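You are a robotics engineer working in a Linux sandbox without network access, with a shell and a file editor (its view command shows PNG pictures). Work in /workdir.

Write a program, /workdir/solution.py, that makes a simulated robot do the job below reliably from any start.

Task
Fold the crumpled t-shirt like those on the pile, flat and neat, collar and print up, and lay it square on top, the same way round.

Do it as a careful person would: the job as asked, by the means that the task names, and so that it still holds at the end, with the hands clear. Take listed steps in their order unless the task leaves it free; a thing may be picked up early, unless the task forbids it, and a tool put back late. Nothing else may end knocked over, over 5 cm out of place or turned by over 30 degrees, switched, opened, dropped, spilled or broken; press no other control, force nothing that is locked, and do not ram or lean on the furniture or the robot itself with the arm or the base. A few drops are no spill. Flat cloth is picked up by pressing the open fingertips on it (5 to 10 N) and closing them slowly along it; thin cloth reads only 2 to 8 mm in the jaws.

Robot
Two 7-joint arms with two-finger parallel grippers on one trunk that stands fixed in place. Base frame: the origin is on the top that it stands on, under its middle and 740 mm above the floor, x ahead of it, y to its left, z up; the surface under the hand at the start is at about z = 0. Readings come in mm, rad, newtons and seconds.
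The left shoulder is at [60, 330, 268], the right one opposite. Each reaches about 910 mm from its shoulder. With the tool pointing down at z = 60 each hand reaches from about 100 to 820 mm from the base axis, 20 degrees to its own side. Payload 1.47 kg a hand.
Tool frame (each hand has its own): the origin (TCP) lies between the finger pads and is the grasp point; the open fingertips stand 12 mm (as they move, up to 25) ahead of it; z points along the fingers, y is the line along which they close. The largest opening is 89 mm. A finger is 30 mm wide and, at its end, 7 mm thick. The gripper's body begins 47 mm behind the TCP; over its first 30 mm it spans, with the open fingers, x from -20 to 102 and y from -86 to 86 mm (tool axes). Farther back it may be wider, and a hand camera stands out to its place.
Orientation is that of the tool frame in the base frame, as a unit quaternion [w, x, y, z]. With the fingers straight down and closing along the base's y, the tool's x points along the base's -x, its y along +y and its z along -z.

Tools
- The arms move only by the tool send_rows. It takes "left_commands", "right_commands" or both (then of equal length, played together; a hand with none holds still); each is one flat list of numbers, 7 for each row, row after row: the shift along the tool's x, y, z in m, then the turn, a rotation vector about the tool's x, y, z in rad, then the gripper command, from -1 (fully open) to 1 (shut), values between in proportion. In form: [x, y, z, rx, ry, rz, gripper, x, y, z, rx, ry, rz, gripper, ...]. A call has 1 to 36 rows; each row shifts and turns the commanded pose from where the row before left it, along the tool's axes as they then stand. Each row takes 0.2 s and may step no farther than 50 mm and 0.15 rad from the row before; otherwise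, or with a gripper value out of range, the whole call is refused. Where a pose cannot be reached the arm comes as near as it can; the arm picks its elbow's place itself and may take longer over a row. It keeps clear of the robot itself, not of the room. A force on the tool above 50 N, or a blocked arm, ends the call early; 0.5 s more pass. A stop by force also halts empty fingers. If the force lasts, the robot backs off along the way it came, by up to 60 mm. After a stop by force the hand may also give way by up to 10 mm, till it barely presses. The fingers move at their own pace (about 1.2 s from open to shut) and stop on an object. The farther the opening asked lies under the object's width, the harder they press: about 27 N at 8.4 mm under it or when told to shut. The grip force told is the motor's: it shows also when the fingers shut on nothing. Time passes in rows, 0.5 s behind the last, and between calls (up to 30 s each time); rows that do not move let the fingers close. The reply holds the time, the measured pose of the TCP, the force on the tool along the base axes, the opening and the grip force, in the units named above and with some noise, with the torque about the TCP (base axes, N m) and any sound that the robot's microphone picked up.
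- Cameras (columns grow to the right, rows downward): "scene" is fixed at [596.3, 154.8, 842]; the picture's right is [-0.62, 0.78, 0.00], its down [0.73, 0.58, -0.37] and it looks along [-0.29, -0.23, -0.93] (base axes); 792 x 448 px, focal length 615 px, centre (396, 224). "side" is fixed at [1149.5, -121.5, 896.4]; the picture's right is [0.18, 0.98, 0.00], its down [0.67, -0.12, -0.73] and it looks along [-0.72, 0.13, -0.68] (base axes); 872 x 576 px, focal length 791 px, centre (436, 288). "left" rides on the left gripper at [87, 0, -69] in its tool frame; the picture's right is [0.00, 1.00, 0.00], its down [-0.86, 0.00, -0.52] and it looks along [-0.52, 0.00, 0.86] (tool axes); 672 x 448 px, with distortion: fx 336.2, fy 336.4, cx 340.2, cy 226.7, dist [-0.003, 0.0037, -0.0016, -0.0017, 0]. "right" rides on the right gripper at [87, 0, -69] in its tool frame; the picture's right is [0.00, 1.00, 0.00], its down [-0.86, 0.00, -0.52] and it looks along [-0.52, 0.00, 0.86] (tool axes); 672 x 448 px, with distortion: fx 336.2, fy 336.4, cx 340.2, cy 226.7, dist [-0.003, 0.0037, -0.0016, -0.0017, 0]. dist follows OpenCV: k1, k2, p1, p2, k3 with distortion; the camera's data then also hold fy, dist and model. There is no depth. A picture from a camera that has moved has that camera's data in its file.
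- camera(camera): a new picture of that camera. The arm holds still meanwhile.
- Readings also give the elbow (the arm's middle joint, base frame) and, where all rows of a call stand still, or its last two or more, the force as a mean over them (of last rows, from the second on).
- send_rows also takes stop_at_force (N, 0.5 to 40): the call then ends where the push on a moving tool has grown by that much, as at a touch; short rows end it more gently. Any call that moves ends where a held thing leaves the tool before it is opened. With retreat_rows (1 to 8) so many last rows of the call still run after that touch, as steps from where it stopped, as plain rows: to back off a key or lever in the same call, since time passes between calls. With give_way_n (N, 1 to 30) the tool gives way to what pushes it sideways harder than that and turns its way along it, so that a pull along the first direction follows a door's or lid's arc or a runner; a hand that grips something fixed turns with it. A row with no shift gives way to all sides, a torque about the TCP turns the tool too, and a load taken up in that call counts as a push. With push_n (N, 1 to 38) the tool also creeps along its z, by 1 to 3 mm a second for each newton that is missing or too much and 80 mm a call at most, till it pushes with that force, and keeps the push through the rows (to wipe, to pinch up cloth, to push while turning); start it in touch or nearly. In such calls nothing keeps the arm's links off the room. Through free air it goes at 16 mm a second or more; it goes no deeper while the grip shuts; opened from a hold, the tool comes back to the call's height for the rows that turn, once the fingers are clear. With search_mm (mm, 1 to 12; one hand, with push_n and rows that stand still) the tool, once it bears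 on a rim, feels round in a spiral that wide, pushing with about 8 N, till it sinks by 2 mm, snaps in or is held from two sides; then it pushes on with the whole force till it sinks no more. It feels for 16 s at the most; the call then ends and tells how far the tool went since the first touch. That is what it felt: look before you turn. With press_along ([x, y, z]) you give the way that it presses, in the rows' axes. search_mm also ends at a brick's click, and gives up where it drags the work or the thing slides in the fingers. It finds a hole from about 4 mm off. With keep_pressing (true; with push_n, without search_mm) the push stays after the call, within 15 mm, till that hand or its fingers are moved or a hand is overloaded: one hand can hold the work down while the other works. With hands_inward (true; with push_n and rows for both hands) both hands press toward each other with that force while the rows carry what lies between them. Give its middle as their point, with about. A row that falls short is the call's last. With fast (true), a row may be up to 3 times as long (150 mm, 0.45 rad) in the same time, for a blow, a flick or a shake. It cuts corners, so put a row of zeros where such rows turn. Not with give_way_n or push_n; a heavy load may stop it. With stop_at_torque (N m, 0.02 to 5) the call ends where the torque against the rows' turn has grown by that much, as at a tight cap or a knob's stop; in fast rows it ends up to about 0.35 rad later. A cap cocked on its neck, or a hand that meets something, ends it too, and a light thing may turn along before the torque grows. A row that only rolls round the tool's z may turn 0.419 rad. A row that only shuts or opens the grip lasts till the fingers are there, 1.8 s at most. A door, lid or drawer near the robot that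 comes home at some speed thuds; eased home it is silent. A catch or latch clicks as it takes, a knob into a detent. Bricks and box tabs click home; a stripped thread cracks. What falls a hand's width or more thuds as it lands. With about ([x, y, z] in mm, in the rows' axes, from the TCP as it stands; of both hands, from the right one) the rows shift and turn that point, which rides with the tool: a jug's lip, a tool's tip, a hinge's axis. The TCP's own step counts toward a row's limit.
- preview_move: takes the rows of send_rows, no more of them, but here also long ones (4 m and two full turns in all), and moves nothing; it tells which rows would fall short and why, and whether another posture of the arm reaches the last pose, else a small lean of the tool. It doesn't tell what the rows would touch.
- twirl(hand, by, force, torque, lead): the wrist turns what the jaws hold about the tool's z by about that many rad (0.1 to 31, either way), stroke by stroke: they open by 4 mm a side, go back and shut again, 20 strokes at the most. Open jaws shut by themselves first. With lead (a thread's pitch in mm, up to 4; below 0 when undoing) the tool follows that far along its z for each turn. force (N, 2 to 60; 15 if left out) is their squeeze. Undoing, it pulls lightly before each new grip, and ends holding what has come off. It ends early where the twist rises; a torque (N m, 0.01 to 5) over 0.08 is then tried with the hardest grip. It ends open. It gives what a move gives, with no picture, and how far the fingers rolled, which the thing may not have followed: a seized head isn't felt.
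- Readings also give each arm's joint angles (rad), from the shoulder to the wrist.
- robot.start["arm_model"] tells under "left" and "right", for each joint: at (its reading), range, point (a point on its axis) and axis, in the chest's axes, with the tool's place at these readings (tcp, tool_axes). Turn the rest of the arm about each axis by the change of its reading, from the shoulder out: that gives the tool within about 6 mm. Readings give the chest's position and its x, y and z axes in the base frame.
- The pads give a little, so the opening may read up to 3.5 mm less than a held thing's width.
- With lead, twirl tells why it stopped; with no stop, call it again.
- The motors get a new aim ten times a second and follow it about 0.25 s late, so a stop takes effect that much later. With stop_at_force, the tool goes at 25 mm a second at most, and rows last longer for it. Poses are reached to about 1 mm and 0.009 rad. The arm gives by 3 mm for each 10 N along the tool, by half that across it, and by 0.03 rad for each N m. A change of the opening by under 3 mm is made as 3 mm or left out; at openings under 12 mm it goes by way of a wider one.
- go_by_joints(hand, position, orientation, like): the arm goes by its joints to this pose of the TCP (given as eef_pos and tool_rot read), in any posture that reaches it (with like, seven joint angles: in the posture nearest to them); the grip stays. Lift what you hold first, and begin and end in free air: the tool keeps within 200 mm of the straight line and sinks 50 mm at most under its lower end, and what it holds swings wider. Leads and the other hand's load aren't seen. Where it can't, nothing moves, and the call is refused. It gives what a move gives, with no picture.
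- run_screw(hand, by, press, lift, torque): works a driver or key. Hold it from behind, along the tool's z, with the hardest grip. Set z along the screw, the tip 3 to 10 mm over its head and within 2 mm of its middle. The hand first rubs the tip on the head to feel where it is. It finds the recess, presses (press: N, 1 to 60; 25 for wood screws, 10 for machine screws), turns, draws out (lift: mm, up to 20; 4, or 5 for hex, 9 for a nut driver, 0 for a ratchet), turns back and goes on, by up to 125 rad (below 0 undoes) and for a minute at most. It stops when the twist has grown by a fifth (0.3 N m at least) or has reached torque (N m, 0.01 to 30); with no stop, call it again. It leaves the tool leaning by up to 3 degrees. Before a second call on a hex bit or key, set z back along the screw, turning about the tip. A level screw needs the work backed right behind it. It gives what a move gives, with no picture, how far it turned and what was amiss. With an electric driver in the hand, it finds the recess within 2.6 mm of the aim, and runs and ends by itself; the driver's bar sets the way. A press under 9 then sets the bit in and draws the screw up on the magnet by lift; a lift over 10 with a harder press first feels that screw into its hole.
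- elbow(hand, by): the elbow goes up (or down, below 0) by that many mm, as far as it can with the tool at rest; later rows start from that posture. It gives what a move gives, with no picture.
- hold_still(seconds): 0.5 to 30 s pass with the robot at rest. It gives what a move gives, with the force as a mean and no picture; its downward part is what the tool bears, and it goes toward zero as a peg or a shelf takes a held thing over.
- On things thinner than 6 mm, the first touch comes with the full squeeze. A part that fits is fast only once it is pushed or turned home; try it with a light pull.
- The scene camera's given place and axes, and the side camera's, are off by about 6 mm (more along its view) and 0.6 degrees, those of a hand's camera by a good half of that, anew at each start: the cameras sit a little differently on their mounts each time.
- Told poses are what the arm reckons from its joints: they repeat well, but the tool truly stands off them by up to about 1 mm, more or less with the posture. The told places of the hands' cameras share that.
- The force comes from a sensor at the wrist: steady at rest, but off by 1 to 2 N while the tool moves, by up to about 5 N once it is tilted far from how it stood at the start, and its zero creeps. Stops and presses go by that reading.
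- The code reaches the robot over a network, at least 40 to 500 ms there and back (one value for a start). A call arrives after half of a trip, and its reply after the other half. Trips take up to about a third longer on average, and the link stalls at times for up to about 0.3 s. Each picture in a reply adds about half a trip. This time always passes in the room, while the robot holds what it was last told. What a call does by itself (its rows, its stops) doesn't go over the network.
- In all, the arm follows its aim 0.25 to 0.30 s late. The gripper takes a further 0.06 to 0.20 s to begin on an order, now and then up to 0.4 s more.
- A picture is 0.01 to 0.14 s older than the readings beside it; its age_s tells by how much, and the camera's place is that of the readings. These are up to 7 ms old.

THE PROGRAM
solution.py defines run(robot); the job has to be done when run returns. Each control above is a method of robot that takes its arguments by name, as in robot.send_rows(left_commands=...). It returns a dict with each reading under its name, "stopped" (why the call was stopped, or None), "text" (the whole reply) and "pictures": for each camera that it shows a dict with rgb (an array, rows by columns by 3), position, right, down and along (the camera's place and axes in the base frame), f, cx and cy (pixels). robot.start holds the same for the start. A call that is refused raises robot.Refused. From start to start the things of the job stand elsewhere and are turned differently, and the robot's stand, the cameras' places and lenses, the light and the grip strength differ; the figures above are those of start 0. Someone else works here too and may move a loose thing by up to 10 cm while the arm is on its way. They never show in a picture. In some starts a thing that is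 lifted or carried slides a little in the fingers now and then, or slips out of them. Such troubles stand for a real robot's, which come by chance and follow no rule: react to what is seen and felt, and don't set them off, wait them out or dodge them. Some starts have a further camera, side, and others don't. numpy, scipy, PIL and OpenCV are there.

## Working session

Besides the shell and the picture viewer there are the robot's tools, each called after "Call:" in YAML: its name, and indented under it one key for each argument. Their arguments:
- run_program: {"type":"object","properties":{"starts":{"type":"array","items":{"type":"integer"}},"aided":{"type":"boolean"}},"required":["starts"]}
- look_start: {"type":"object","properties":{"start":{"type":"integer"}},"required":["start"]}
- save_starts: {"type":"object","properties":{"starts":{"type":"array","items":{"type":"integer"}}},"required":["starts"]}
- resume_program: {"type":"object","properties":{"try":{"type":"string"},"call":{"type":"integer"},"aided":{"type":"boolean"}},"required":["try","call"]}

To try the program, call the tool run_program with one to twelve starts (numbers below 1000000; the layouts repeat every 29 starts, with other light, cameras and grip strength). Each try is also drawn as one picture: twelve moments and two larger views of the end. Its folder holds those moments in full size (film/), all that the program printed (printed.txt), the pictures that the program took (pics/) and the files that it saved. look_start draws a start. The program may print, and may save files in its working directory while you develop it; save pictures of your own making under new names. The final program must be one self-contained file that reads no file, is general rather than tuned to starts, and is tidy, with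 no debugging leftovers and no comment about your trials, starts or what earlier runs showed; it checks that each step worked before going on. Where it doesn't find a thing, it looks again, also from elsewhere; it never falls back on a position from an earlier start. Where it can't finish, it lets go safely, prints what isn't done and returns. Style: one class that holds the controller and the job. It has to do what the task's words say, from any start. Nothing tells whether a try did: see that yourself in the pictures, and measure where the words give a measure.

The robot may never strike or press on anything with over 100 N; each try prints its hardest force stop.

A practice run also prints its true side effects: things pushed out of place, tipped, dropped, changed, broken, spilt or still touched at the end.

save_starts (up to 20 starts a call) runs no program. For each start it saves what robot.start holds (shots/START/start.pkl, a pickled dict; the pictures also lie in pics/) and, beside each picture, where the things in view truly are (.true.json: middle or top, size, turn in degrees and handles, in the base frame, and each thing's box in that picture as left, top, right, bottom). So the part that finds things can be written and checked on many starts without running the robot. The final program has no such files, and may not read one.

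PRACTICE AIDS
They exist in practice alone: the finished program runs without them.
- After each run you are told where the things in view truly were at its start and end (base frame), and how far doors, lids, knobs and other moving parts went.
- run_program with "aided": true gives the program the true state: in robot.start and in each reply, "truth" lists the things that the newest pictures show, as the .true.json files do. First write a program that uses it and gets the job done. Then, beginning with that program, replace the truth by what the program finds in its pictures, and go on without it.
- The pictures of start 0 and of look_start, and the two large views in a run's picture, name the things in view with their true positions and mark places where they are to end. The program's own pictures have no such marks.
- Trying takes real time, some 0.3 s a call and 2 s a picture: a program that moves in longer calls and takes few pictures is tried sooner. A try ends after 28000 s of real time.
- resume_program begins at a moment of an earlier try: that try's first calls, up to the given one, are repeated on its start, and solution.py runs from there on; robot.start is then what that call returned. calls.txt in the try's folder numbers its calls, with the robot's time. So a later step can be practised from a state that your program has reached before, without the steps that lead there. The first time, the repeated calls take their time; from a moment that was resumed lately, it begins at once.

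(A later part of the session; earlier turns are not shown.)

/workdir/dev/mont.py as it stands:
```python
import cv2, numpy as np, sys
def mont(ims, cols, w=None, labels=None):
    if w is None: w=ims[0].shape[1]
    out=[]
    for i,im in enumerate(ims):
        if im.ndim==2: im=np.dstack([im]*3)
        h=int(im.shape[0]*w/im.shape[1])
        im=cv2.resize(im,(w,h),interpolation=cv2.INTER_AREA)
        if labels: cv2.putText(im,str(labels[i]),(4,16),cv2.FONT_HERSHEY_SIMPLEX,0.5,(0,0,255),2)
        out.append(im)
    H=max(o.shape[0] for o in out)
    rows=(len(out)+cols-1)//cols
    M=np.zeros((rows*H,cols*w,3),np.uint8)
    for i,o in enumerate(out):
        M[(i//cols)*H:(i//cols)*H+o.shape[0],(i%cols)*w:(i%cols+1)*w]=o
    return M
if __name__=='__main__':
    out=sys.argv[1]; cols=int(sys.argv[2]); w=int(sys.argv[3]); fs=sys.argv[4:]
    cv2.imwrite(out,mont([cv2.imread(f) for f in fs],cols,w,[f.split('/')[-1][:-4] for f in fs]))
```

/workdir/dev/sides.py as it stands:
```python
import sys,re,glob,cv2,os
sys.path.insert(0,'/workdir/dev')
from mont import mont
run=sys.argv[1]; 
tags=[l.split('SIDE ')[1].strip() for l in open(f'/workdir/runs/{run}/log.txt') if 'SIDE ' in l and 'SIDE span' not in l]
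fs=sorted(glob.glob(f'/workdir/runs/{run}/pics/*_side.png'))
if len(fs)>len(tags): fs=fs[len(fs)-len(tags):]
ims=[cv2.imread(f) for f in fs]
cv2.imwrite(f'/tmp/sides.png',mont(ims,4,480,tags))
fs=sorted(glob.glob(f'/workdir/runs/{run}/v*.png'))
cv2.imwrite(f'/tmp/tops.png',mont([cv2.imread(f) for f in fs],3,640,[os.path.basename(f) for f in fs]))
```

```bash
cd /workdir; cat runs/010_start0/log.txt | cut -c1-220 | head -150
```

```text
[0] t=0 w=0 variant {'beside': False, 'hand': 'left', 'way': 'S', 'w': 42, 'lean': 15, 'first': -1, 'f': 7, 'edge': False, 'drag': 40, 'in': 18}
[0] t=0 w=0    truth  [[642, 92, 2], [561, 6, 2], [657, -63, 1], [590, 100, 1]] [458, -79, 2] 0.14
[1] t=4 w=3     go_by_joints  |l [374, 237, 520] w=88.8 F=[0.3, -0.5, -0.3] q=[0.3, -0.8, 0.0, 2.0, 0.0, 1.4, -0.0] |r [373, -122, 324] w=88.8 F=[-0.2, 0.0, 0.0] q=[1.1, -0.4, -0.4, 2.0, -0.1, 1.5, -2.4]
[2] t=8 w=6     go_by_joints  |l [374, 237, 520] w=88.8 F=[0.4, -0.5, -0.3] q=[0.3, -0.8, 0.0, 2.0, 0.0, 1.4, -0.0] |r [374, -237, 520] w=88.8 F=[0.2, 0.0, 0.5] q=[0.3, -0.8, 0.0, 2.0, 0.0, 1.4, -0.0]
[3] t=8 w=8    truth left [[642, 92, 2], [561, 6, 2], [657, -63, 1], [590, 100, 1]] [458, -79, 2] 0.14
[4] t=8 w=9    truth right [[642, 92, 2], [561, 6, 2], [657, -63, 1], [590, 100, 1]] [458, -79, 2] 0.14
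[5] t=12 w=21     send_rows  |l [551, 38, 47] w=57.9 F=[-0.2, -0.8, 1.7] q=[0.4, 0.5, 0.2, 1.8, -0.1, 0.8, 0.1] |r [389, -408, 469] w=88.8 F=[0.0, 0.0, -0.1] q=[0.0, -0.8, -0.1, 2.2, -0.2, 1.3, 0.1]
[6] t=14 w=78     send_rows  |l [550, 39, 46] w=8.8 F=[0.0, -0.5, 1.1] q=[0.4, 0.5, 0.2, 1.8, -0.1, 0.8, 0.1] |r [389, -408, 470] w=88.8 F=[0.0, 0.1, 0.1] q=[0.0, -0.8, -0.1, 2.2, -0.2, 1.3, 0.1]
[7] t=20 w=169     send_rows  |l [447, -124, 799] w=8.3 F=[0.8, -0.6, -1.9] q=[0.5, -0.0, 0.4, 1.1, 0.0, 0.7, 0.0] |r [385, -505, 500] w=88.8 F=[0.0, 0.2, 0.1] q=[1.1, -1.2, -1.3, 1.6, 0.4, 1.8, -1.3]
[8] t=20 w=174    truth right [[547, -106, 517], [505, -157, 562], [409, -204, 415], [498, -77, 457]] [350, -160, 499] 0.09
[8] t=20 w=174 LENGTH 432.0
[9] t=20 w=181    truth side [[549, -102, 518], [507, -154, 563], [416, -198, 413], [500, -72, 458]] [354, -159, 498] 0.09
[9] t=20 w=181 SIDE hang
[10] t=28 w=258     send_rows  |l [446, 190, 195] w=8.0 F=[-0.1, -0.1, -0.4] q=[0.2, -0.2, 0.1, 2.3, 0.0, 1.1, -0.0] |r [388, -214, 329] w=88.8 F=[-0.1, 0.1, 0.1] q=[0.1, -0.9, 0.1, 2.6, 0.2, 1.0, -0.2]
[11] t=28 w=264    truth right [[410, 167, 6], [481, 142, 2], [449, -18, 1], [400, 180, 1]] [346, 76, 2] 0.14
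[11] t=28 w=264 PINCH {'right': [430.0, -29.0, 3.0, 82.0, 0.0, 0.0]} gap 99
[12] t=31 w=302     send_rows  |l [447, 189, 196] w=8.0 F=[-0.1, -0.1, -0.5] q=[0.2, -0.2, 0.1, 2.3, 0.0, 1.1, -0.0] |r [431, -28, 21] w=41.6 F=[-0.2, 0.1, 0.3] q=[0.3, 0.3, 0.3, 2.2, -0.2, 0.6, -0.6]
[13] t=36 w=376     send_rows  |l [447, 189, 196] w=8.0 F=[-0.1, -0.1, -0.5] q=[0.2, -0.2, 0.1, 2.3, 0.0, 1.1, -0.0] |r [431, -27, 3] w=4.5 F=[-1.2, -0.2, 6.9] q=[0.4, 0.4, 0.3, 2.2, -0.2, 0.6, -0.6]
[14] t=36 w=384    truth right [[410, 167, 6], [481, 142, 2], [438, -17, 0], [400, 180, 1]] [346, 75, 2] 0.13
[15] t=39 w=426     send_rows  |l [447, 189, 196] w=69.6 F=[-0.1, -0.2, -0.3] q=[0.2, -0.2, 0.1, 2.3, 0.0, 1.1, -0.0] |r [431, -27, 3] w=4.5 F=[-1.2, -0.1, 6.9] q=[0.4, 0.4, 0.3, 2.2, -0.2, 0.6, -0.6]
[16] t=44 w=502     send_rows  |l [386, 335, 500] w=88.8 F=[1.0, -0.4, -0.2] q=[0.3, -0.5, -0.9, 2.1, 1.0, 1.8, -1.8] |r [446, -42, 797] w=4.5 F=[-0.1, 0.0, -1.0] q=[0.2, -0.2, 0.3, 1.1, 0.2, 1.1, -0.1]
[17] t=44 w=508    truth left [[448, -79, 93], [542, -79, 329], [457, -44, 800], [425, 61, 151]] [411, -106, 463] 0.08
[17] t=44 w=508 LENGTH 740.0
[18] t=44 w=514    truth side [[447, -77, 93], [541, -80, 329], [457, -44, 800], [426, 64, 152]] [413, -105, 463] 0.08
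[18] t=44 w=514 SIDE hang
[19] t=52 w=597     send_rows  |l [394, 52, 331] w=88.8 F=[0.1, -0.4, -0.1] q=[-0.1, -0.8, 0.6, 2.4, 0.7, 0.9, -0.5] |r [444, -565, 331] w=4.5 F=[-0.1, 0.0, -0.5] q=[-0.3, -0.1, -0.2, 1.8, -0.0, 1.5, 0.0]
[20] t=52 w=602    truth left [[455, -192, 11], [454, -428, 1], [448, -575, 321], [489, -120, 22]] [417, -449, 17] 0.19
[20] t=52 w=602 PINCH {'left': [505.0, -147.0, 3.0, -88.0, 0.0, -0.0]} gap 176
[21] t=55 w=644     send_rows  |l [506, -146, 19] w=42.4 F=[-0.1, 0.1, 0.3] q=[0.3, 1.0, 0.8, 1.3, -0.7, 1.1, -0.4] |r [444, -565, 332] w=4.5 F=[-0.1, 0.3, -0.6] q=[-0.3, -0.1, -0.2, 1.8, -0.0, 1.5, 0.0]
[22] t=65 w=811     send_rows  |l [506, -147, 4] w=8.8 F=[-1.5, 0.4, 7.2] q=[0.3, 1.0, 0.8, 1.3, -0.7, 1.1, -0.4] |r [444, -565, 332] w=4.5 F=[-0.1, 0.2, -0.6] q=[-0.3, -0.1, -0.2, 1.8, -0.0, 1.5, 0.0]
[23] t=65 w=821    truth left [[455, -189, 5], [454, -428, 1], [447, -575, 321], [500, -117, 8]] [417, -448, 18] 0.19
[24] t=67 w=863     send_rows  |l [504, -146, 200] w=5.1 F=[0.3, -0.1, -0.9] q=[0.4, 0.8, 0.8, 1.1, -0.6, 1.4, -0.4] |r [444, -565, 331] w=4.5 F=[0.0, 0.3, -0.6] q=[-0.3, -0.1, -0.2, 1.8, -0.0, 1.5, 0.0]
[25] t=74 w=1048     send_rows  |l [495, 196, 499] w=5.1 F=[0.0, -1.8, -0.9] q=[-0.1, 0.1, 0.4, 1.1, -0.0, 1.9, 1.9] |r [495, -365, 499] w=4.5 F=[-0.2, 1.6, -0.7] q=[-0.1, 0.1, 0.0, 1.1, 0.0, 2.0, 1.5]
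[26] t=76 w=1083     send_rows stopped in row 2 (left hand): the force on the tool changed by as much as was asked; the commanded pose now lies on the row's line, as far along as the tool got |l [495, 221, 499] w=5.1 F=[
[26] t=76 w=1083 TAUT at 613.447428599528
[27] t=76 w=1089    truth side [[488, 150, 37], [489, -284, 47], [487, -395, 493], [496, 194, 501]] [474, -55, 371] 0.12
[27] t=76 w=1089 SIDE diagonal
[27] t=76 w=1089 HEM in right span 591.447428599528
[28] t=81 w=1162     send_rows  |l [286, 213, 149] w=5.1 F=[0.0, -2.2, -0.5] q=[0.2, -0.9, 0.5, 2.9, 0.3, 1.0, 1.9] |r [285, -382, 150] w=4.5 F=[-0.3, 2.1, -0.4] q=[-0.2, -0.9, -0.1, 2.9, -0.0, 1.1, 1.3]
[29] t=81 w=1170    truth left [[602, 153, 1], [646, -287, 15], [276, -385, 144], [287, 185, 151]] [262, -53, 8] 0.54
[30] t=81 w=1179    truth right [[602, 153, 1], [646, -287, 15], [277, -385, 144], [288, 185, 151]] [263, -53, 8] 0.54
[31] t=83 w=1210     send_rows  |l [286, 214, 150] w=60.0 F=[-0.1, -0.8, -0.5] q=[0.1, -0.9, 0.5, 2.9, 0.3, 1.0, 1.9] |r [285, -382, 150] w=4.5 F=[-0.2, 0.8, -0.2] q=[-0.2, -0.9, -0.1, 2.9, -0.0, 1.1, 1.3]
[32] t=85 w=1233     send_rows  |l [276, 211, 239] w=60.0 F=[-0.1, -1.1, -1.1] q=[0.1, -1.0, 0.4, 2.7, 0.2, 1.3, 1.9] |r [285, -382, 150] w=4.5 F=[-0.2, 0.9, 0.0] q=[-0.2, -0.9, -0.1, 2.9, -0.0, 1.1, 1.3]
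[33] t=89 w=1310     send_rows  |l [552, 30, 400] w=88.8 F=[-0.2, -0.4, -0.1] q=[0.4, -0.1, 0.1, 1.8, 0.0, 0.9, -0.0] |r [285, -382, 150] w=4.5 F=[-0.3, 0.3, -0.2] q=[-0.2, -0.9, -0.1, 2.9, -0.0, 1.1, 1.3]
[34] t=89 w=1317    truth left [[591, 157, 2], [649, -286, 15], [277, -385, 143], [406, 208, 10]] [249, -89, 2] 0.54
[34] t=89 w=1317 PINCH {'left': [631.0, -256.0, 3.0, -20.0, 42.0, -15.0]} gap 151
[35] t=93 w=1378     send_rows  |l [632, -257, 29] w=41.6 F=[0.3, -0.6, -0.3] q=[0.9, 1.1, -0.2, 1.1, -0.8, 0.3, 1.3] |r [285, -382, 150] w=4.5 F=[-0.2, 0.4, -0.2] q=[-0.2, -0.9, -0.1, 2.9, -0.0, 1.1, 1.3]
[36] t=101 w=1511     send_rows  |l [634, -258, 13] w=2.4 F=[-0.3, 0.7, 6.8] q=[1.0, 1.2, -0.2, 1.1, -0.8, 0.3, 1.3] |r [285, -382, 150] w=4.5 F=[-0.2, 0.3, 0.0] q=[-0.2, -0.9, -0.1, 2.9, -0.0, 1.1, 1.3]
[37] t=101 w=1517    truth side [[590, 152, 2], [632, -295, 14], [277, -385, 143], [406, 208, 11]] [248, -90, 2] 0.55
[37] t=101 w=1517 SIDE sleeve
[38] t=103 w=1545     send_rows  |l [633, -257, 153] w=2.4 F=[0.3, -0.5, -0.5] q=[0.9, 0.9, -0.1, 1.2, -0.7, 0.5, 1.1] |r [285, -382, 300] w=4.5 F=[-0.2, 0.5, -0.9] q=[-0.2, -0.9, -0.1, 2.5, 0.0, 1.5, 1.4]
[39] t=107 w=1606     send_rows  |l [473, 105, 661] w=2.4 F=[0.1, -0.6, -0.8] q=[0.5, -0.1, 0.0, 1.1, -0.0, 1.5, 0.9] |r [475, -274, 660] w=4.5 F=[0.4, 0.3, -0.7] q=[0.1, -0.2, 0.0, 1.1, 0.0, 1.7, 0.6]
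[40] t=111 w=1649     send_rows stopped in row 4 (left hand): the force on the tool changed by as much as was asked; the commanded pose now lies on the row's line, as far along as the tool got |l [472, 173, 660] w=2.4 F=
[40] t=111 w=1649 TAUT at 514.3665560693926
[41] t=111 w=1653    truth side [[506, 168, 233], [485, 170, 611], [480, -352, 654], [427, -151, 54]] [507, -304, 305] 0.13
[41] t=111 w=1653 SIDE side hold
[41] t=111 w=1653 SIDE span 492.3665560693926
[42] t=118 w=1739     send_rows  |l [301, 160, 51] w=1.9 F=[0.0, -1.3, -0.1] q=[0.5, -0.4, 0.2, 2.9, -0.2, 0.5, 1.2] |r [297, -327, 51] w=4.5 F=[-0.3, 1.1, -0.1] q=[0.0, -0.4, -0.0, 2.9, -0.0, 0.8, 0.6]
[43] t=120 w=1756     send_rows  |l [301, 161, 51] w=50.4 F=[0.0, -0.3, 0.0] q=[0.5, -0.4, 0.2, 2.9, -0.2, 0.5, 1.2] |r [298, -326, 51] w=50.4 F=[-0.1, 0.2, 0.0] q=[0.0, -0.4, -0.0, 2.9, -0.0, 0.8, 0.6]
[44] t=122 w=1770     send_rows  |l [293, 157, 141] w=50.4 F=[0.0, -0.5, -0.1] q=[0.6, -0.6, 0.1, 2.8, -0.1, 0.9, 1.2] |r [306, -325, 141] w=50.4 F=[-0.5, 0.2, 0.0] q=[0.0, -0.6, -0.0, 2.8, -0.0, 1.1, 0.6]
[45] t=124 w=1780     send_rows  |l [383, 129, 435] w=88.8 F=[0.0, -0.5, -0.1] q=[0.9, -0.8, -0.2, 2.2, -0.2, 1.1, 0.2] |r [378, -289, 435] w=88.8 F=[-0.1, 0.0, 0.0] q=[0.3, -0.9, -0.1, 2.3, -0.1, 1.2, 0.1]
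[46] t=124 w=1781    truth left [[612, 198, 3], [300, 133, 5], [333, -337, 24], [759, -171, -55]] [556, -323, 3] 0.67
[47] t=124 w=1783    truth right [[612, 198, 3], [300, 133, 5], [333, -337, 24], [759, -171, -55]] [556, -323, 3] 0.67
[48] t=124 w=1785    truth side [[612, 198, 3], [300, 133, 5], [333, -337, 24], [759, -171, -55]] [556, -323, 3] 0.67
[48] t=124 w=1785 SIDE drape1
[48] t=124 w=1785 FRAME [612. 198.] [ 0.2789704 -0.9602997] [-0.9602997 -0.2789704] False
[48] t=124 w=1785 PINCH {'left': [597.0, 177.0, 3.0, -74.0, 0.0, -0.0], 'right': [716.0, -231.0, 3.0, -74.0, 0.0, -0.0]} gap 214
[49] t=130 w=1800     send_rows  |l [595, 176, 18] w=41.9 F=[-0.4, -0.3, 0.0] q=[0.8, 0.6, -0.6, 1.9, 0.4, 0.8, -1.3] |r [718, -231, 21] w=41.9 F=[-0.2, -0.2, -0.2] q=[0.2, 0.9, -0.0, 1.3, 0.0, 1.0, 1.4]
[50] t=140 w=1904     send_rows  |l [598, 176, 2] w=3.2 F=[-0.3, 0.4, 6.2] q=[0.8, 0.7, -0.5, 1.8, 0.5, 0.8, -1.3] |r [721, -230, 3] w=3.5 F=[-1.1, 0.2, 7.0] q=[0.2, 0.9, -0.0, 1.3, 0.0, 1.0, 1.4]
[51] t=140 w=1909    truth left [[595, 196, 1], [301, 133, 5], [333, -337, 24], [760, -183, -48]] [555, -323, 3] 0.66
[52] t=140 w=1915    truth right [[595, 196, 1], [301, 133, 5], [333, -337, 24], [760, -183, -48]] [555, -323, 3] 0.66
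[53] t=145 w=1975     send_rows  |l [475, 125, 596] w=3.2 F=[-0.1, -0.4, -0.6] q=[1.1, -0.1, -0.6, 1.1, -0.1, 1.7, -1.1] |r [476, -294, 596] w=3.5 F=[-0.2, 0.1, -0.8] q=[0.2, -0.1, -0.1, 1.1, -0.0, 1.8, 1.7]
[54] t=145 w=1979    truth side [[478, 146, 590], [458, 202, 216], [427, -272, 15], [506, -291, 500]] [516, -346, 352] 0.14
[54] t=145 w=1979 SIDE side hold 2
[55] t=152 w=2048     send_rows  |l [300, 120, 50] w=2.9 F=[-0.1, -0.4, 0.0] q=[1.1, -0.3, -0.4, 2.9, -0.6, 0.5, -0.3] |r [301, -286, 49] w=3.5 F=[-0.4, 0.0, 0.0] q=[0.2, -0.4, 0.0, 2.9, -0.0, 0.7, 1.8]
[56] t=153 w=2066     send_rows  |l [300, 119, 50] w=49.6 F=[-0.1, -0.4, 0.0] q=[1.1, -0.3, -0.4, 2.9, -0.6, 0.5, -0.3] |r [302, -286, 50] w=49.6 F=[-0.2, 0.1, 0.0] q=[0.2, -0.4, 0.0, 2.9, -0.0, 0.7, 1.8]
[57] t=155 w=2079     send_rows  |l [288, 119, 140] w=49.6 F=[0.0, -0.5, -0.1] q=[1.2, -0.6, -0.3, 2.8, -0.5, 0.9, -0.4] |r [308, -283, 139] w=49.6 F=[-0.4, 0.0, -0.2] q=[0.2, -0.6, 0.0, 2.8, -0.0, 1.1, 1.8]
[58] t=159 w=2090     send_rows  |l [383, 129, 435] w=88.8 F=[-0.2, -0.6, -0.1] q=[0.9, -0.8, -0.2, 2.2, -0.2, 1.2, 0.2] |r [380, -288, 435] w=88.8 F=[-0.3, 0.1, -0.3] q=[0.6, -1.0, -0.2, 2.3, -0.4, 1.3, 0.3]
[59] t=159 w=2091    truth left [[285, 140, 15], [506, 164, 2], [652, -287, 1], [362, -315, 16]] [472, -391, 2] 0.62
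[60] t=159 w=2093    truth right [[285, 140, 15], [506, 164, 2], [652, -287, 1], [362, -315, 16]] [472, -391, 2] 0.62
[61] t=159 w=2094    truth side [[285, 140, 15], [506, 164, 2], [652, -287, 1], [362, -315, 16]] [472, -391, 2] 0.62
[61] t=159 w=2094 SIDE drape2
[61] t=159 w=2094 FRAME [506. 164.] [ 0.32272914 -0.94649137] [-0.94649137 -0.32272914] True
[61] t=159 w=2095 PINCH {'left': [414.0, 172.0, 3.0, -71.0, 0.0, -0.0], 'right': [600.0, -375.0, 3.0, -71.0, 0.0, -0.0]} gap 214
[62] t=164 w=2100     send_rows  |l [413, 170, 19] w=42.4 F=[0.1, -0.3, 0.3] q=[1.2, 0.1, -0.7, 2.5, 0.2, 0.5, -1.0] |r [600, -375, 19] w=42.4 F=[-0.3, 0.1, 0.0] q=[0.4, 0.6, -0.5, 1.9, 0.4, 0.8, 0.9]
[63] t=177 w=2247     send_rows  |l [414, 169, 3] w=8.8 F=[-0.6, -0.8, 7.1] q=[1.1, 0.2, -0.7, 2.5, 0.3, 0.5, -1.0] |r [602, -376, 3] w=3.5 F=[-1.7, 0.2, 7.7] q=[0.4, 0.6, -0.5, 1.9, 0.4, 0.7, 0.9]
[64] t=177 w=2253    truth left [[279, 151, 4], [505, 165, 2], [644, -290, 1], [376, -316, 14]] [492, -392, 2] 0.62
[65] t=177 w=2259    truth right [[279, 151, 4], [505, 165, 2], [644, -290, 1], [376, -316, 14]] [492, -392, 2] 0.62
[66] t=182 w=2317     send_rows  |l [416, 204, 497] w=3.5 F=[-0.4, -0.5, -0.6] q=[1.2, -0.2, -0.7, 1.3, -0.1, 2.0, -1.1] |r [417, -369, 496] w=3.5 F=[-0.2, 0.5, -0.9] q=[0.5, -0.2, -0.5, 1.4, -0.1, 2.0, 1.6]
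[67] t=182 w=2321    truth side [[391, 209, 313], [428, 153, 263], [440, -357, 273], [347, -162, 79]] [402, -365, 388] 0.17
[67] t=182 w=2321 SIDE line hold
[68] t=186 w=2370     send_rows  |l [277, 201, 294] w=3.5 F=[-0.2, -0.7, -0.4] q=[1.2, -0.9, -0.4, 2.4, -0.3, 1.6, -0.7] |r [275, -371, 295] w=3.5 F=[-0.1, 0.5, -0.8] q=[0.4, -1.0, -0.3, 2.5, -0.3, 1.6, 1.8]
[69] t=186 w=2374    truth side [[278, 213, 110], [329, 158, 65], [306, -362, 73], [381, -157, 5]] [263, -368, 188] 0.24
[69] t=186 w=2374 SIDE S first leg
[70] t=191 w=2432     send_rows  |l [598, 202, 15] w=3.5 F=[-0.1, 0.0, 0.2] q=[0.8, 0.9, -0.8, 1.5, 0.6, 1.3, -1.7] |r [596, -374, 14] w=3.5 F=[-0.5, 0.3, 0.0] q=[0.4, 0.8, -0.6, 1.6, 0.4, 1.2, 1.3]
[71] t=191 w=2438    truth side [[421, 207, 2], [406, 152, 7], [409, -356, 1], [439, -157, 3]] [489, -370, 19] 0.45
[71] t=191 w=2438 SIDE S laid
[72] t=193 w=2459     send_rows  |l [597, 202, 16] w=35.5 F=[0.0, 0.1, 0.2] q=[0.8, 0.9, -0.8, 1.5, 0.6, 1.3, -1.7] |r [596, -374, 14] w=35.5 F=[-0.4, 0.4, -0.1] q=[0.4, 0.8, -0.6, 1.6, 0.4, 1.2, 1.3]
[73] t=194 w=2475     send_rows  |l [612, 203, 105] w=35.5 F=[-0.3, -0.3, -0.6] q=[0.7, 0.8, -0.8, 1.3, 0.6, 1.5, -1.7] |r [612, -373, 104] w=35.5 F=[-0.4, 0.5, -0.6] q=[0.4, 0.7, -0.6, 1.4, 0.3, 1.4, 1.3]
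[74] t=199 w=2481     send_rows  |l [383, 130, 435] w=88.3 F=[0.3, -0.5, -0.3] q=[1.1, -0.8, -0.3, 2.2, -0.4, 1.2, 0.3] |r [379, -290, 436] w=88.8 F=[-0.1, 0.1, 0.0] q=[0.7, -1.0, -0.2, 2.3, -0.4, 1.3, 0.4]
[75] t=199 w=2484    truth left [[416, 204, 2], [406, 152, 7], [409, -356, 1], [438, -157, 3]] [484, -371, 18] 0.45
[76] t=199 w=2486    truth right [[416, 204, 2], [406, 152, 7], [409, -356, 1], [438, -157, 3]] [484, -371, 18] 0.45
[77] t=199 w=2488    truth side [[416, 204, 2], [406, 152, 7], [409, -356, 1], [438, -157, 3]] [484, -371, 18] 0.45
[77] t=199 w=2488 SIDE strip
[77] t=199 w=2488 STRIP [466. -83.] [651. 295.] -90.3015594482422
[77] t=199 w=2488 PINCH {'left': [348.0, -36.0, 3.0, -0.0, 0.0, -0.0], 'right': [568.0, -37.0, 3.0, -0.0, 0.0, -0.0]} gap 26
[78] t=204 w=2499     send_rows  |l [349, -35, 18] w=41.9 F=[0.0, 0.0, 0.9] q=[1.2, 0.3, -0.3, 2.3, 0.1, 0.6, 0.8] |r [569, -37, 18] w=41.6 F=[-0.2, 0.3, 0.5] q=[0.8, 0.6, -0.3, 1.7, 0.2, 0.8, 0.4]
[79] t=209 w=2562     send_rows  |l [349, -35, 9] w=2.4 F=[-0.4, 0.8, 6.8] q=[1.2, 0.3, -0.3, 2.3, 0.2, 0.6, 0.8] |r [570, -36, 5] w=3.5 F=[-0.1, -0.3, 7.2] q=[0.8, 0.7, -0.3, 1.7, 0.2, 0.8, 0.4]
[80] t=209 w=2566    truth left [[413, 203, 2], [404, 150, 7], [407, -350, 1], [438, -155, 2]] [483, -363, 17] 0.45
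[81] t=209 w=2573    truth right [[413, 203, 2], [404, 150, 7], [407, -350, 1], [438, -155, 2]] [483, -363, 17] 0.45
[82] t=214 w=2621     send_rows  |l [362, 53, 422] w=2.4 F=[-0.3, -0.4, -0.8] q=[1.3, -0.4, -0.3, 1.8, -0.2, 1.5, 0.5] |r [558, -44, 421] w=3.5 F=[-0.5, 0.5, -0.5] q=[0.7, 0.3, -0.3, 1.1, 0.3, 1.6, 0.9]
[83] t=214 w=2625    truth side [[464, 72, 95], [554, 19, 90], [541, 4, 46], [357, 62, 217]] [448, -41, 78] 0.14
[83] t=214 w=2625 SIDE cross hold
[84] t=219 w=2678     send_rows  |l [256, 521, 416] w=2.4 F=[-0.1, -0.3, -0.3] q=[1.1, -1.2, -0.6, 1.8, -0.6, 2.3, -1.2] |r [263, 303, 414] w=3.5 F=[-0.3, 0.3, -0.6] q=[1.4, 0.4, -0.2, 1.1, 0.2, 1.3, 2.7]
[85] t=219 w=2682    truth side [[315, 436, 89], [321, 309, 88], [291, 309, 35], [270, 522, 212]] [233, 394, 73] 0.14
[85] t=219 w=2682 SIDE over pile
[86] t=223 w=2721     send_rows  |l [469, 529, 220] w=2.4 F=[-0.1, -0.2, -0.1] q=[1.4, -1.3, -1.2, 1.9, -1.1, 1.8, -1.2] |r [477, 309, 220] w=3.5 F=[-0.2, 0.4, -0.1] q=[1.1, 0.7, -0.2, 1.1, 0.3, 0.9, 2.4]
[87] t=223 w=2727    truth side [[328, 436, 44], [326, 316, 36], [296, 310, 1], [396, 525, 59]] [252, 396, 9] 0.24
[87] t=223 w=2727 SIDE half laid
[88] t=226 w=2768     send_rows  |l [654, 535, 66] w=2.4 F=[-0.9, -0.3, 0.1] q=[2.0, -1.4, -1.6, 1.4, -1.4, 1.6, -1.3] |r [661, 316, 64] w=3.2 F=[-0.9, 0.4, 0.2] q=[0.9, 1.3, 0.0, 0.9, 0.4, -0.1, 2.0]
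[89] t=226 w=2773    truth side [[361, 437, 44], [363, 322, 41], [328, 306, 5], [461, 525, 56]] [323, 390, 55] 0.32
[89] t=226 w=2773 SIDE laid on pile
[90] t=229 w=2808     send_rows  |l [656, 535, 66] w=29.6 F=[-0.3, -0.3, 0.1] q=[2.0, -1.4, -1.6, 1.4, -1.4, 1.6, -1.3] |r [661, 316, 65] w=30.4 F=[-0.2, 0.0, 0.4] q=[0.9, 1.3, 0.0, 0.9, 0.4, -0.1, 2.0]
[91] t=231 w=2825     send_rows  |l [655, 535, 157] w=29.6 F=[-0.1, -0.4, 0.1] q=[2.1, -1.3, -1.5, 1.3, -1.3, 1.7, -1.3] |r [626, 277, 154] w=30.4 F=[0.0, 0.3, 0.5] q=[0.8, 0.9, 0.1, 1.4, 0.4, -0.2, 1.9]
[92] t=235 w=2830     send_rows  |l [408, 462, 434] w=88.8 F=[0.1, -0.6, -0.1] q=[1.0, -1.2, -0.5, 2.2, -1.0, 1.7, 0.8] |r [415, 52, 435] w=88.8 F=[-0.3, 0.3, 0.1] q=[0.9, -0.3, -0.0, 1.9, -0.0, 1.0, 0.0]
[93] t=235 w=2832    truth left [[361, 436, 44], [363, 322, 41], [329, 306, 4], [459, 525, 55]] [321, 391, 54] 0.33
[94] t=235 w=2834    truth right [[361, 436, 44], [363, 322, 41], [329, 306, 4], [459, 525, 55]] [321, 391, 54] 0.33
[95] t=235 w=2836    truth side [[361, 436, 44], [363, 322, 41], [329, 306, 4], [459, 525, 55]] [321, 391, 54] 0.33
[95] t=235 w=2836 SIDE end
[96] t=239 w=2839     send_rows  |l [408, 462, 434] w=88.8 F=[0.1, -0.5, -0.1] q=[1.0, -1.2, -0.5, 2.1, -1.0, 1.7, 0.8] |r [448, -240, 435] w=88.8 F=[-0.1, 0.4, 0.2] q=[0.5, -0.7, -0.2, 2.2, -0.2, 1.1, 0.2]
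[96] t=239 w=2839 PINCH {'left': [489.0, 549.0, 53.0, 92.0, -0.0, 0.0]} gap 214
[97] t=242 w=2846     send_rows  |l [489, 550, 69] w=42.4 F=[-0.2, -0.1, 0.3] q=[1.4, -1.0, -1.7, 2.1, -1.1, 1.2, 1.8] |r [448, -241, 436] w=88.8 F=[-0.2, 0.3, 0.0] q=[0.5, -0.7, -0.2, 2.2, -0.2, 1.1, 0.2]
[98] t=248 w=2927     send_rows  |l [490, 550, 46] w=2.4 F=[-0.9, 0.6, 7.9] q=[1.4, -1.0, -1.7, 2.1, -1.1, 1.1, 1.9] |r [448, -241, 436] w=88.8 F=[-0.2, 0.2, 0.3] q=[0.5, -0.7, -0.2, 2.2, -0.2, 1.1, 0.2]
[99] t=248 w=2934    truth left [[361, 437, 44], [363, 322, 41], [329, 306, 4], [461, 523, 47]] [331, 404, 57] 0.32
[100] t=249 w=2953     send_rows  |l [488, 565, 63] w=2.4 F=[-0.2, -0.7, 0.1] q=[1.4, -1.0, -1.7, 2.1, -1.1, 1.2, 1.8] |r [448, -241, 436] w=88.8 F=[-0.3, 0.2, 0.2] q=[0.5, -0.7, -0.2, 2.2, -0.2, 1.1, 0.2]
[101] t=249 w=2958    truth side [[361, 437, 44], [363, 322, 41], [330, 306, 4], [460, 525, 52]] [331, 406, 56] 0.33
[101] t=249 w=2958 SIDE nudge half
[102] t=251 w=2973     send_rows  |l [489, 579, 58] w=2.4 F=[0.0, -0.9, 0.3] q=[1.4, -1.0, -1.7, 2.0, -1.1, 1.2, 1.8] |r [448, -241, 436] w=88.8 F=[-0.2, 0.2, 0.2] q=[0.5, -0.7, -0.2, 2.2, -0.2, 1.1, 0.2]
[103] t=253 w=2991     send_rows  |l [489, 580, 58] w=30.4 F=[-0.1, -0.2, 0.1] q=[1.4, -1.0, -1.7, 2.0, -1.1, 1.2, 1.8] |r [448, -241, 436] w=88.8 F=[-0.3, 0.1, 0.3] q=[0.5, -0.7, -0.2, 2.2, -0.2, 1.1, 0.2]
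[104] t=254 w=3000     send_rows  |l [489, 579, 148] w=30.4 F=[-0.2, -0.1, -0.1] q=[1.4, -0.9, -1.6, 2.0, -0.9, 1.3, 1.7] |r [448, -241, 436] w=88.8 F=[-0.1, 0.1, 0.2] q=[0.5, -0.7, -0.2, 2.2, -0.2, 1.1, 0.2]
[105] t=257 w=3003     send_rows  |l [410, 460, 436] w=88.8 F=[-0.2, -0.8, -0.4] q=[1.0, -1.1, -0.5, 2.1, -0.9, 1.6, 0.8] |r [416, 51, 435] w=88.8 F=[-0.2, 0.1, 0.3] q=[0.8, -0.3, 0.0, 1.9, -0.0, 1.0, 0.0]
[106] t=257 w=3005    truth left [[361, 437, 43], [362, 322, 41], [330, 306, 4], [460, 526, 53]] [334, 417, 59] 0.33
[107] t=257 w=3006    truth right [[361, 437, 43], [362, 322, 41], [330, 306, 4], [460, 526, 53]] [334, 417, 59] 0.33
[108] t=257 w=3008    truth side [[361, 437, 43], [362, 322, 41], [330, 306, 4], [460, 526, 53]] [334, 417, 59] 0.33
[108] t=257 w=3008 SIDE nudged
```

```bash
cd /workdir; python3 dev/sides.py 010_start0; cp /tmp/sides.png /tmp/s0.png; cp /tmp/tops.png /tmp/t0.png;  python3 dev/sides.py 010_start29; cp /tmp/sides.png /tmp/s29.png; cp /tmp/tops.png /tmp/t29.png
```

```text
Traceback (most recent call last):
  File "/workdir/dev/sides.py", line 9, in <module>
    cv2.imwrite(f'/tmp/sides.png',mont(ims,4,480,tags))
                                  ~~~~^^^^^^^^^^^^^^^^
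  File "/workdir/dev/mont.py", line 11, in mont
    H=max(o.shape[0] for o in out)
ValueError: max() iterable argument is empty
```

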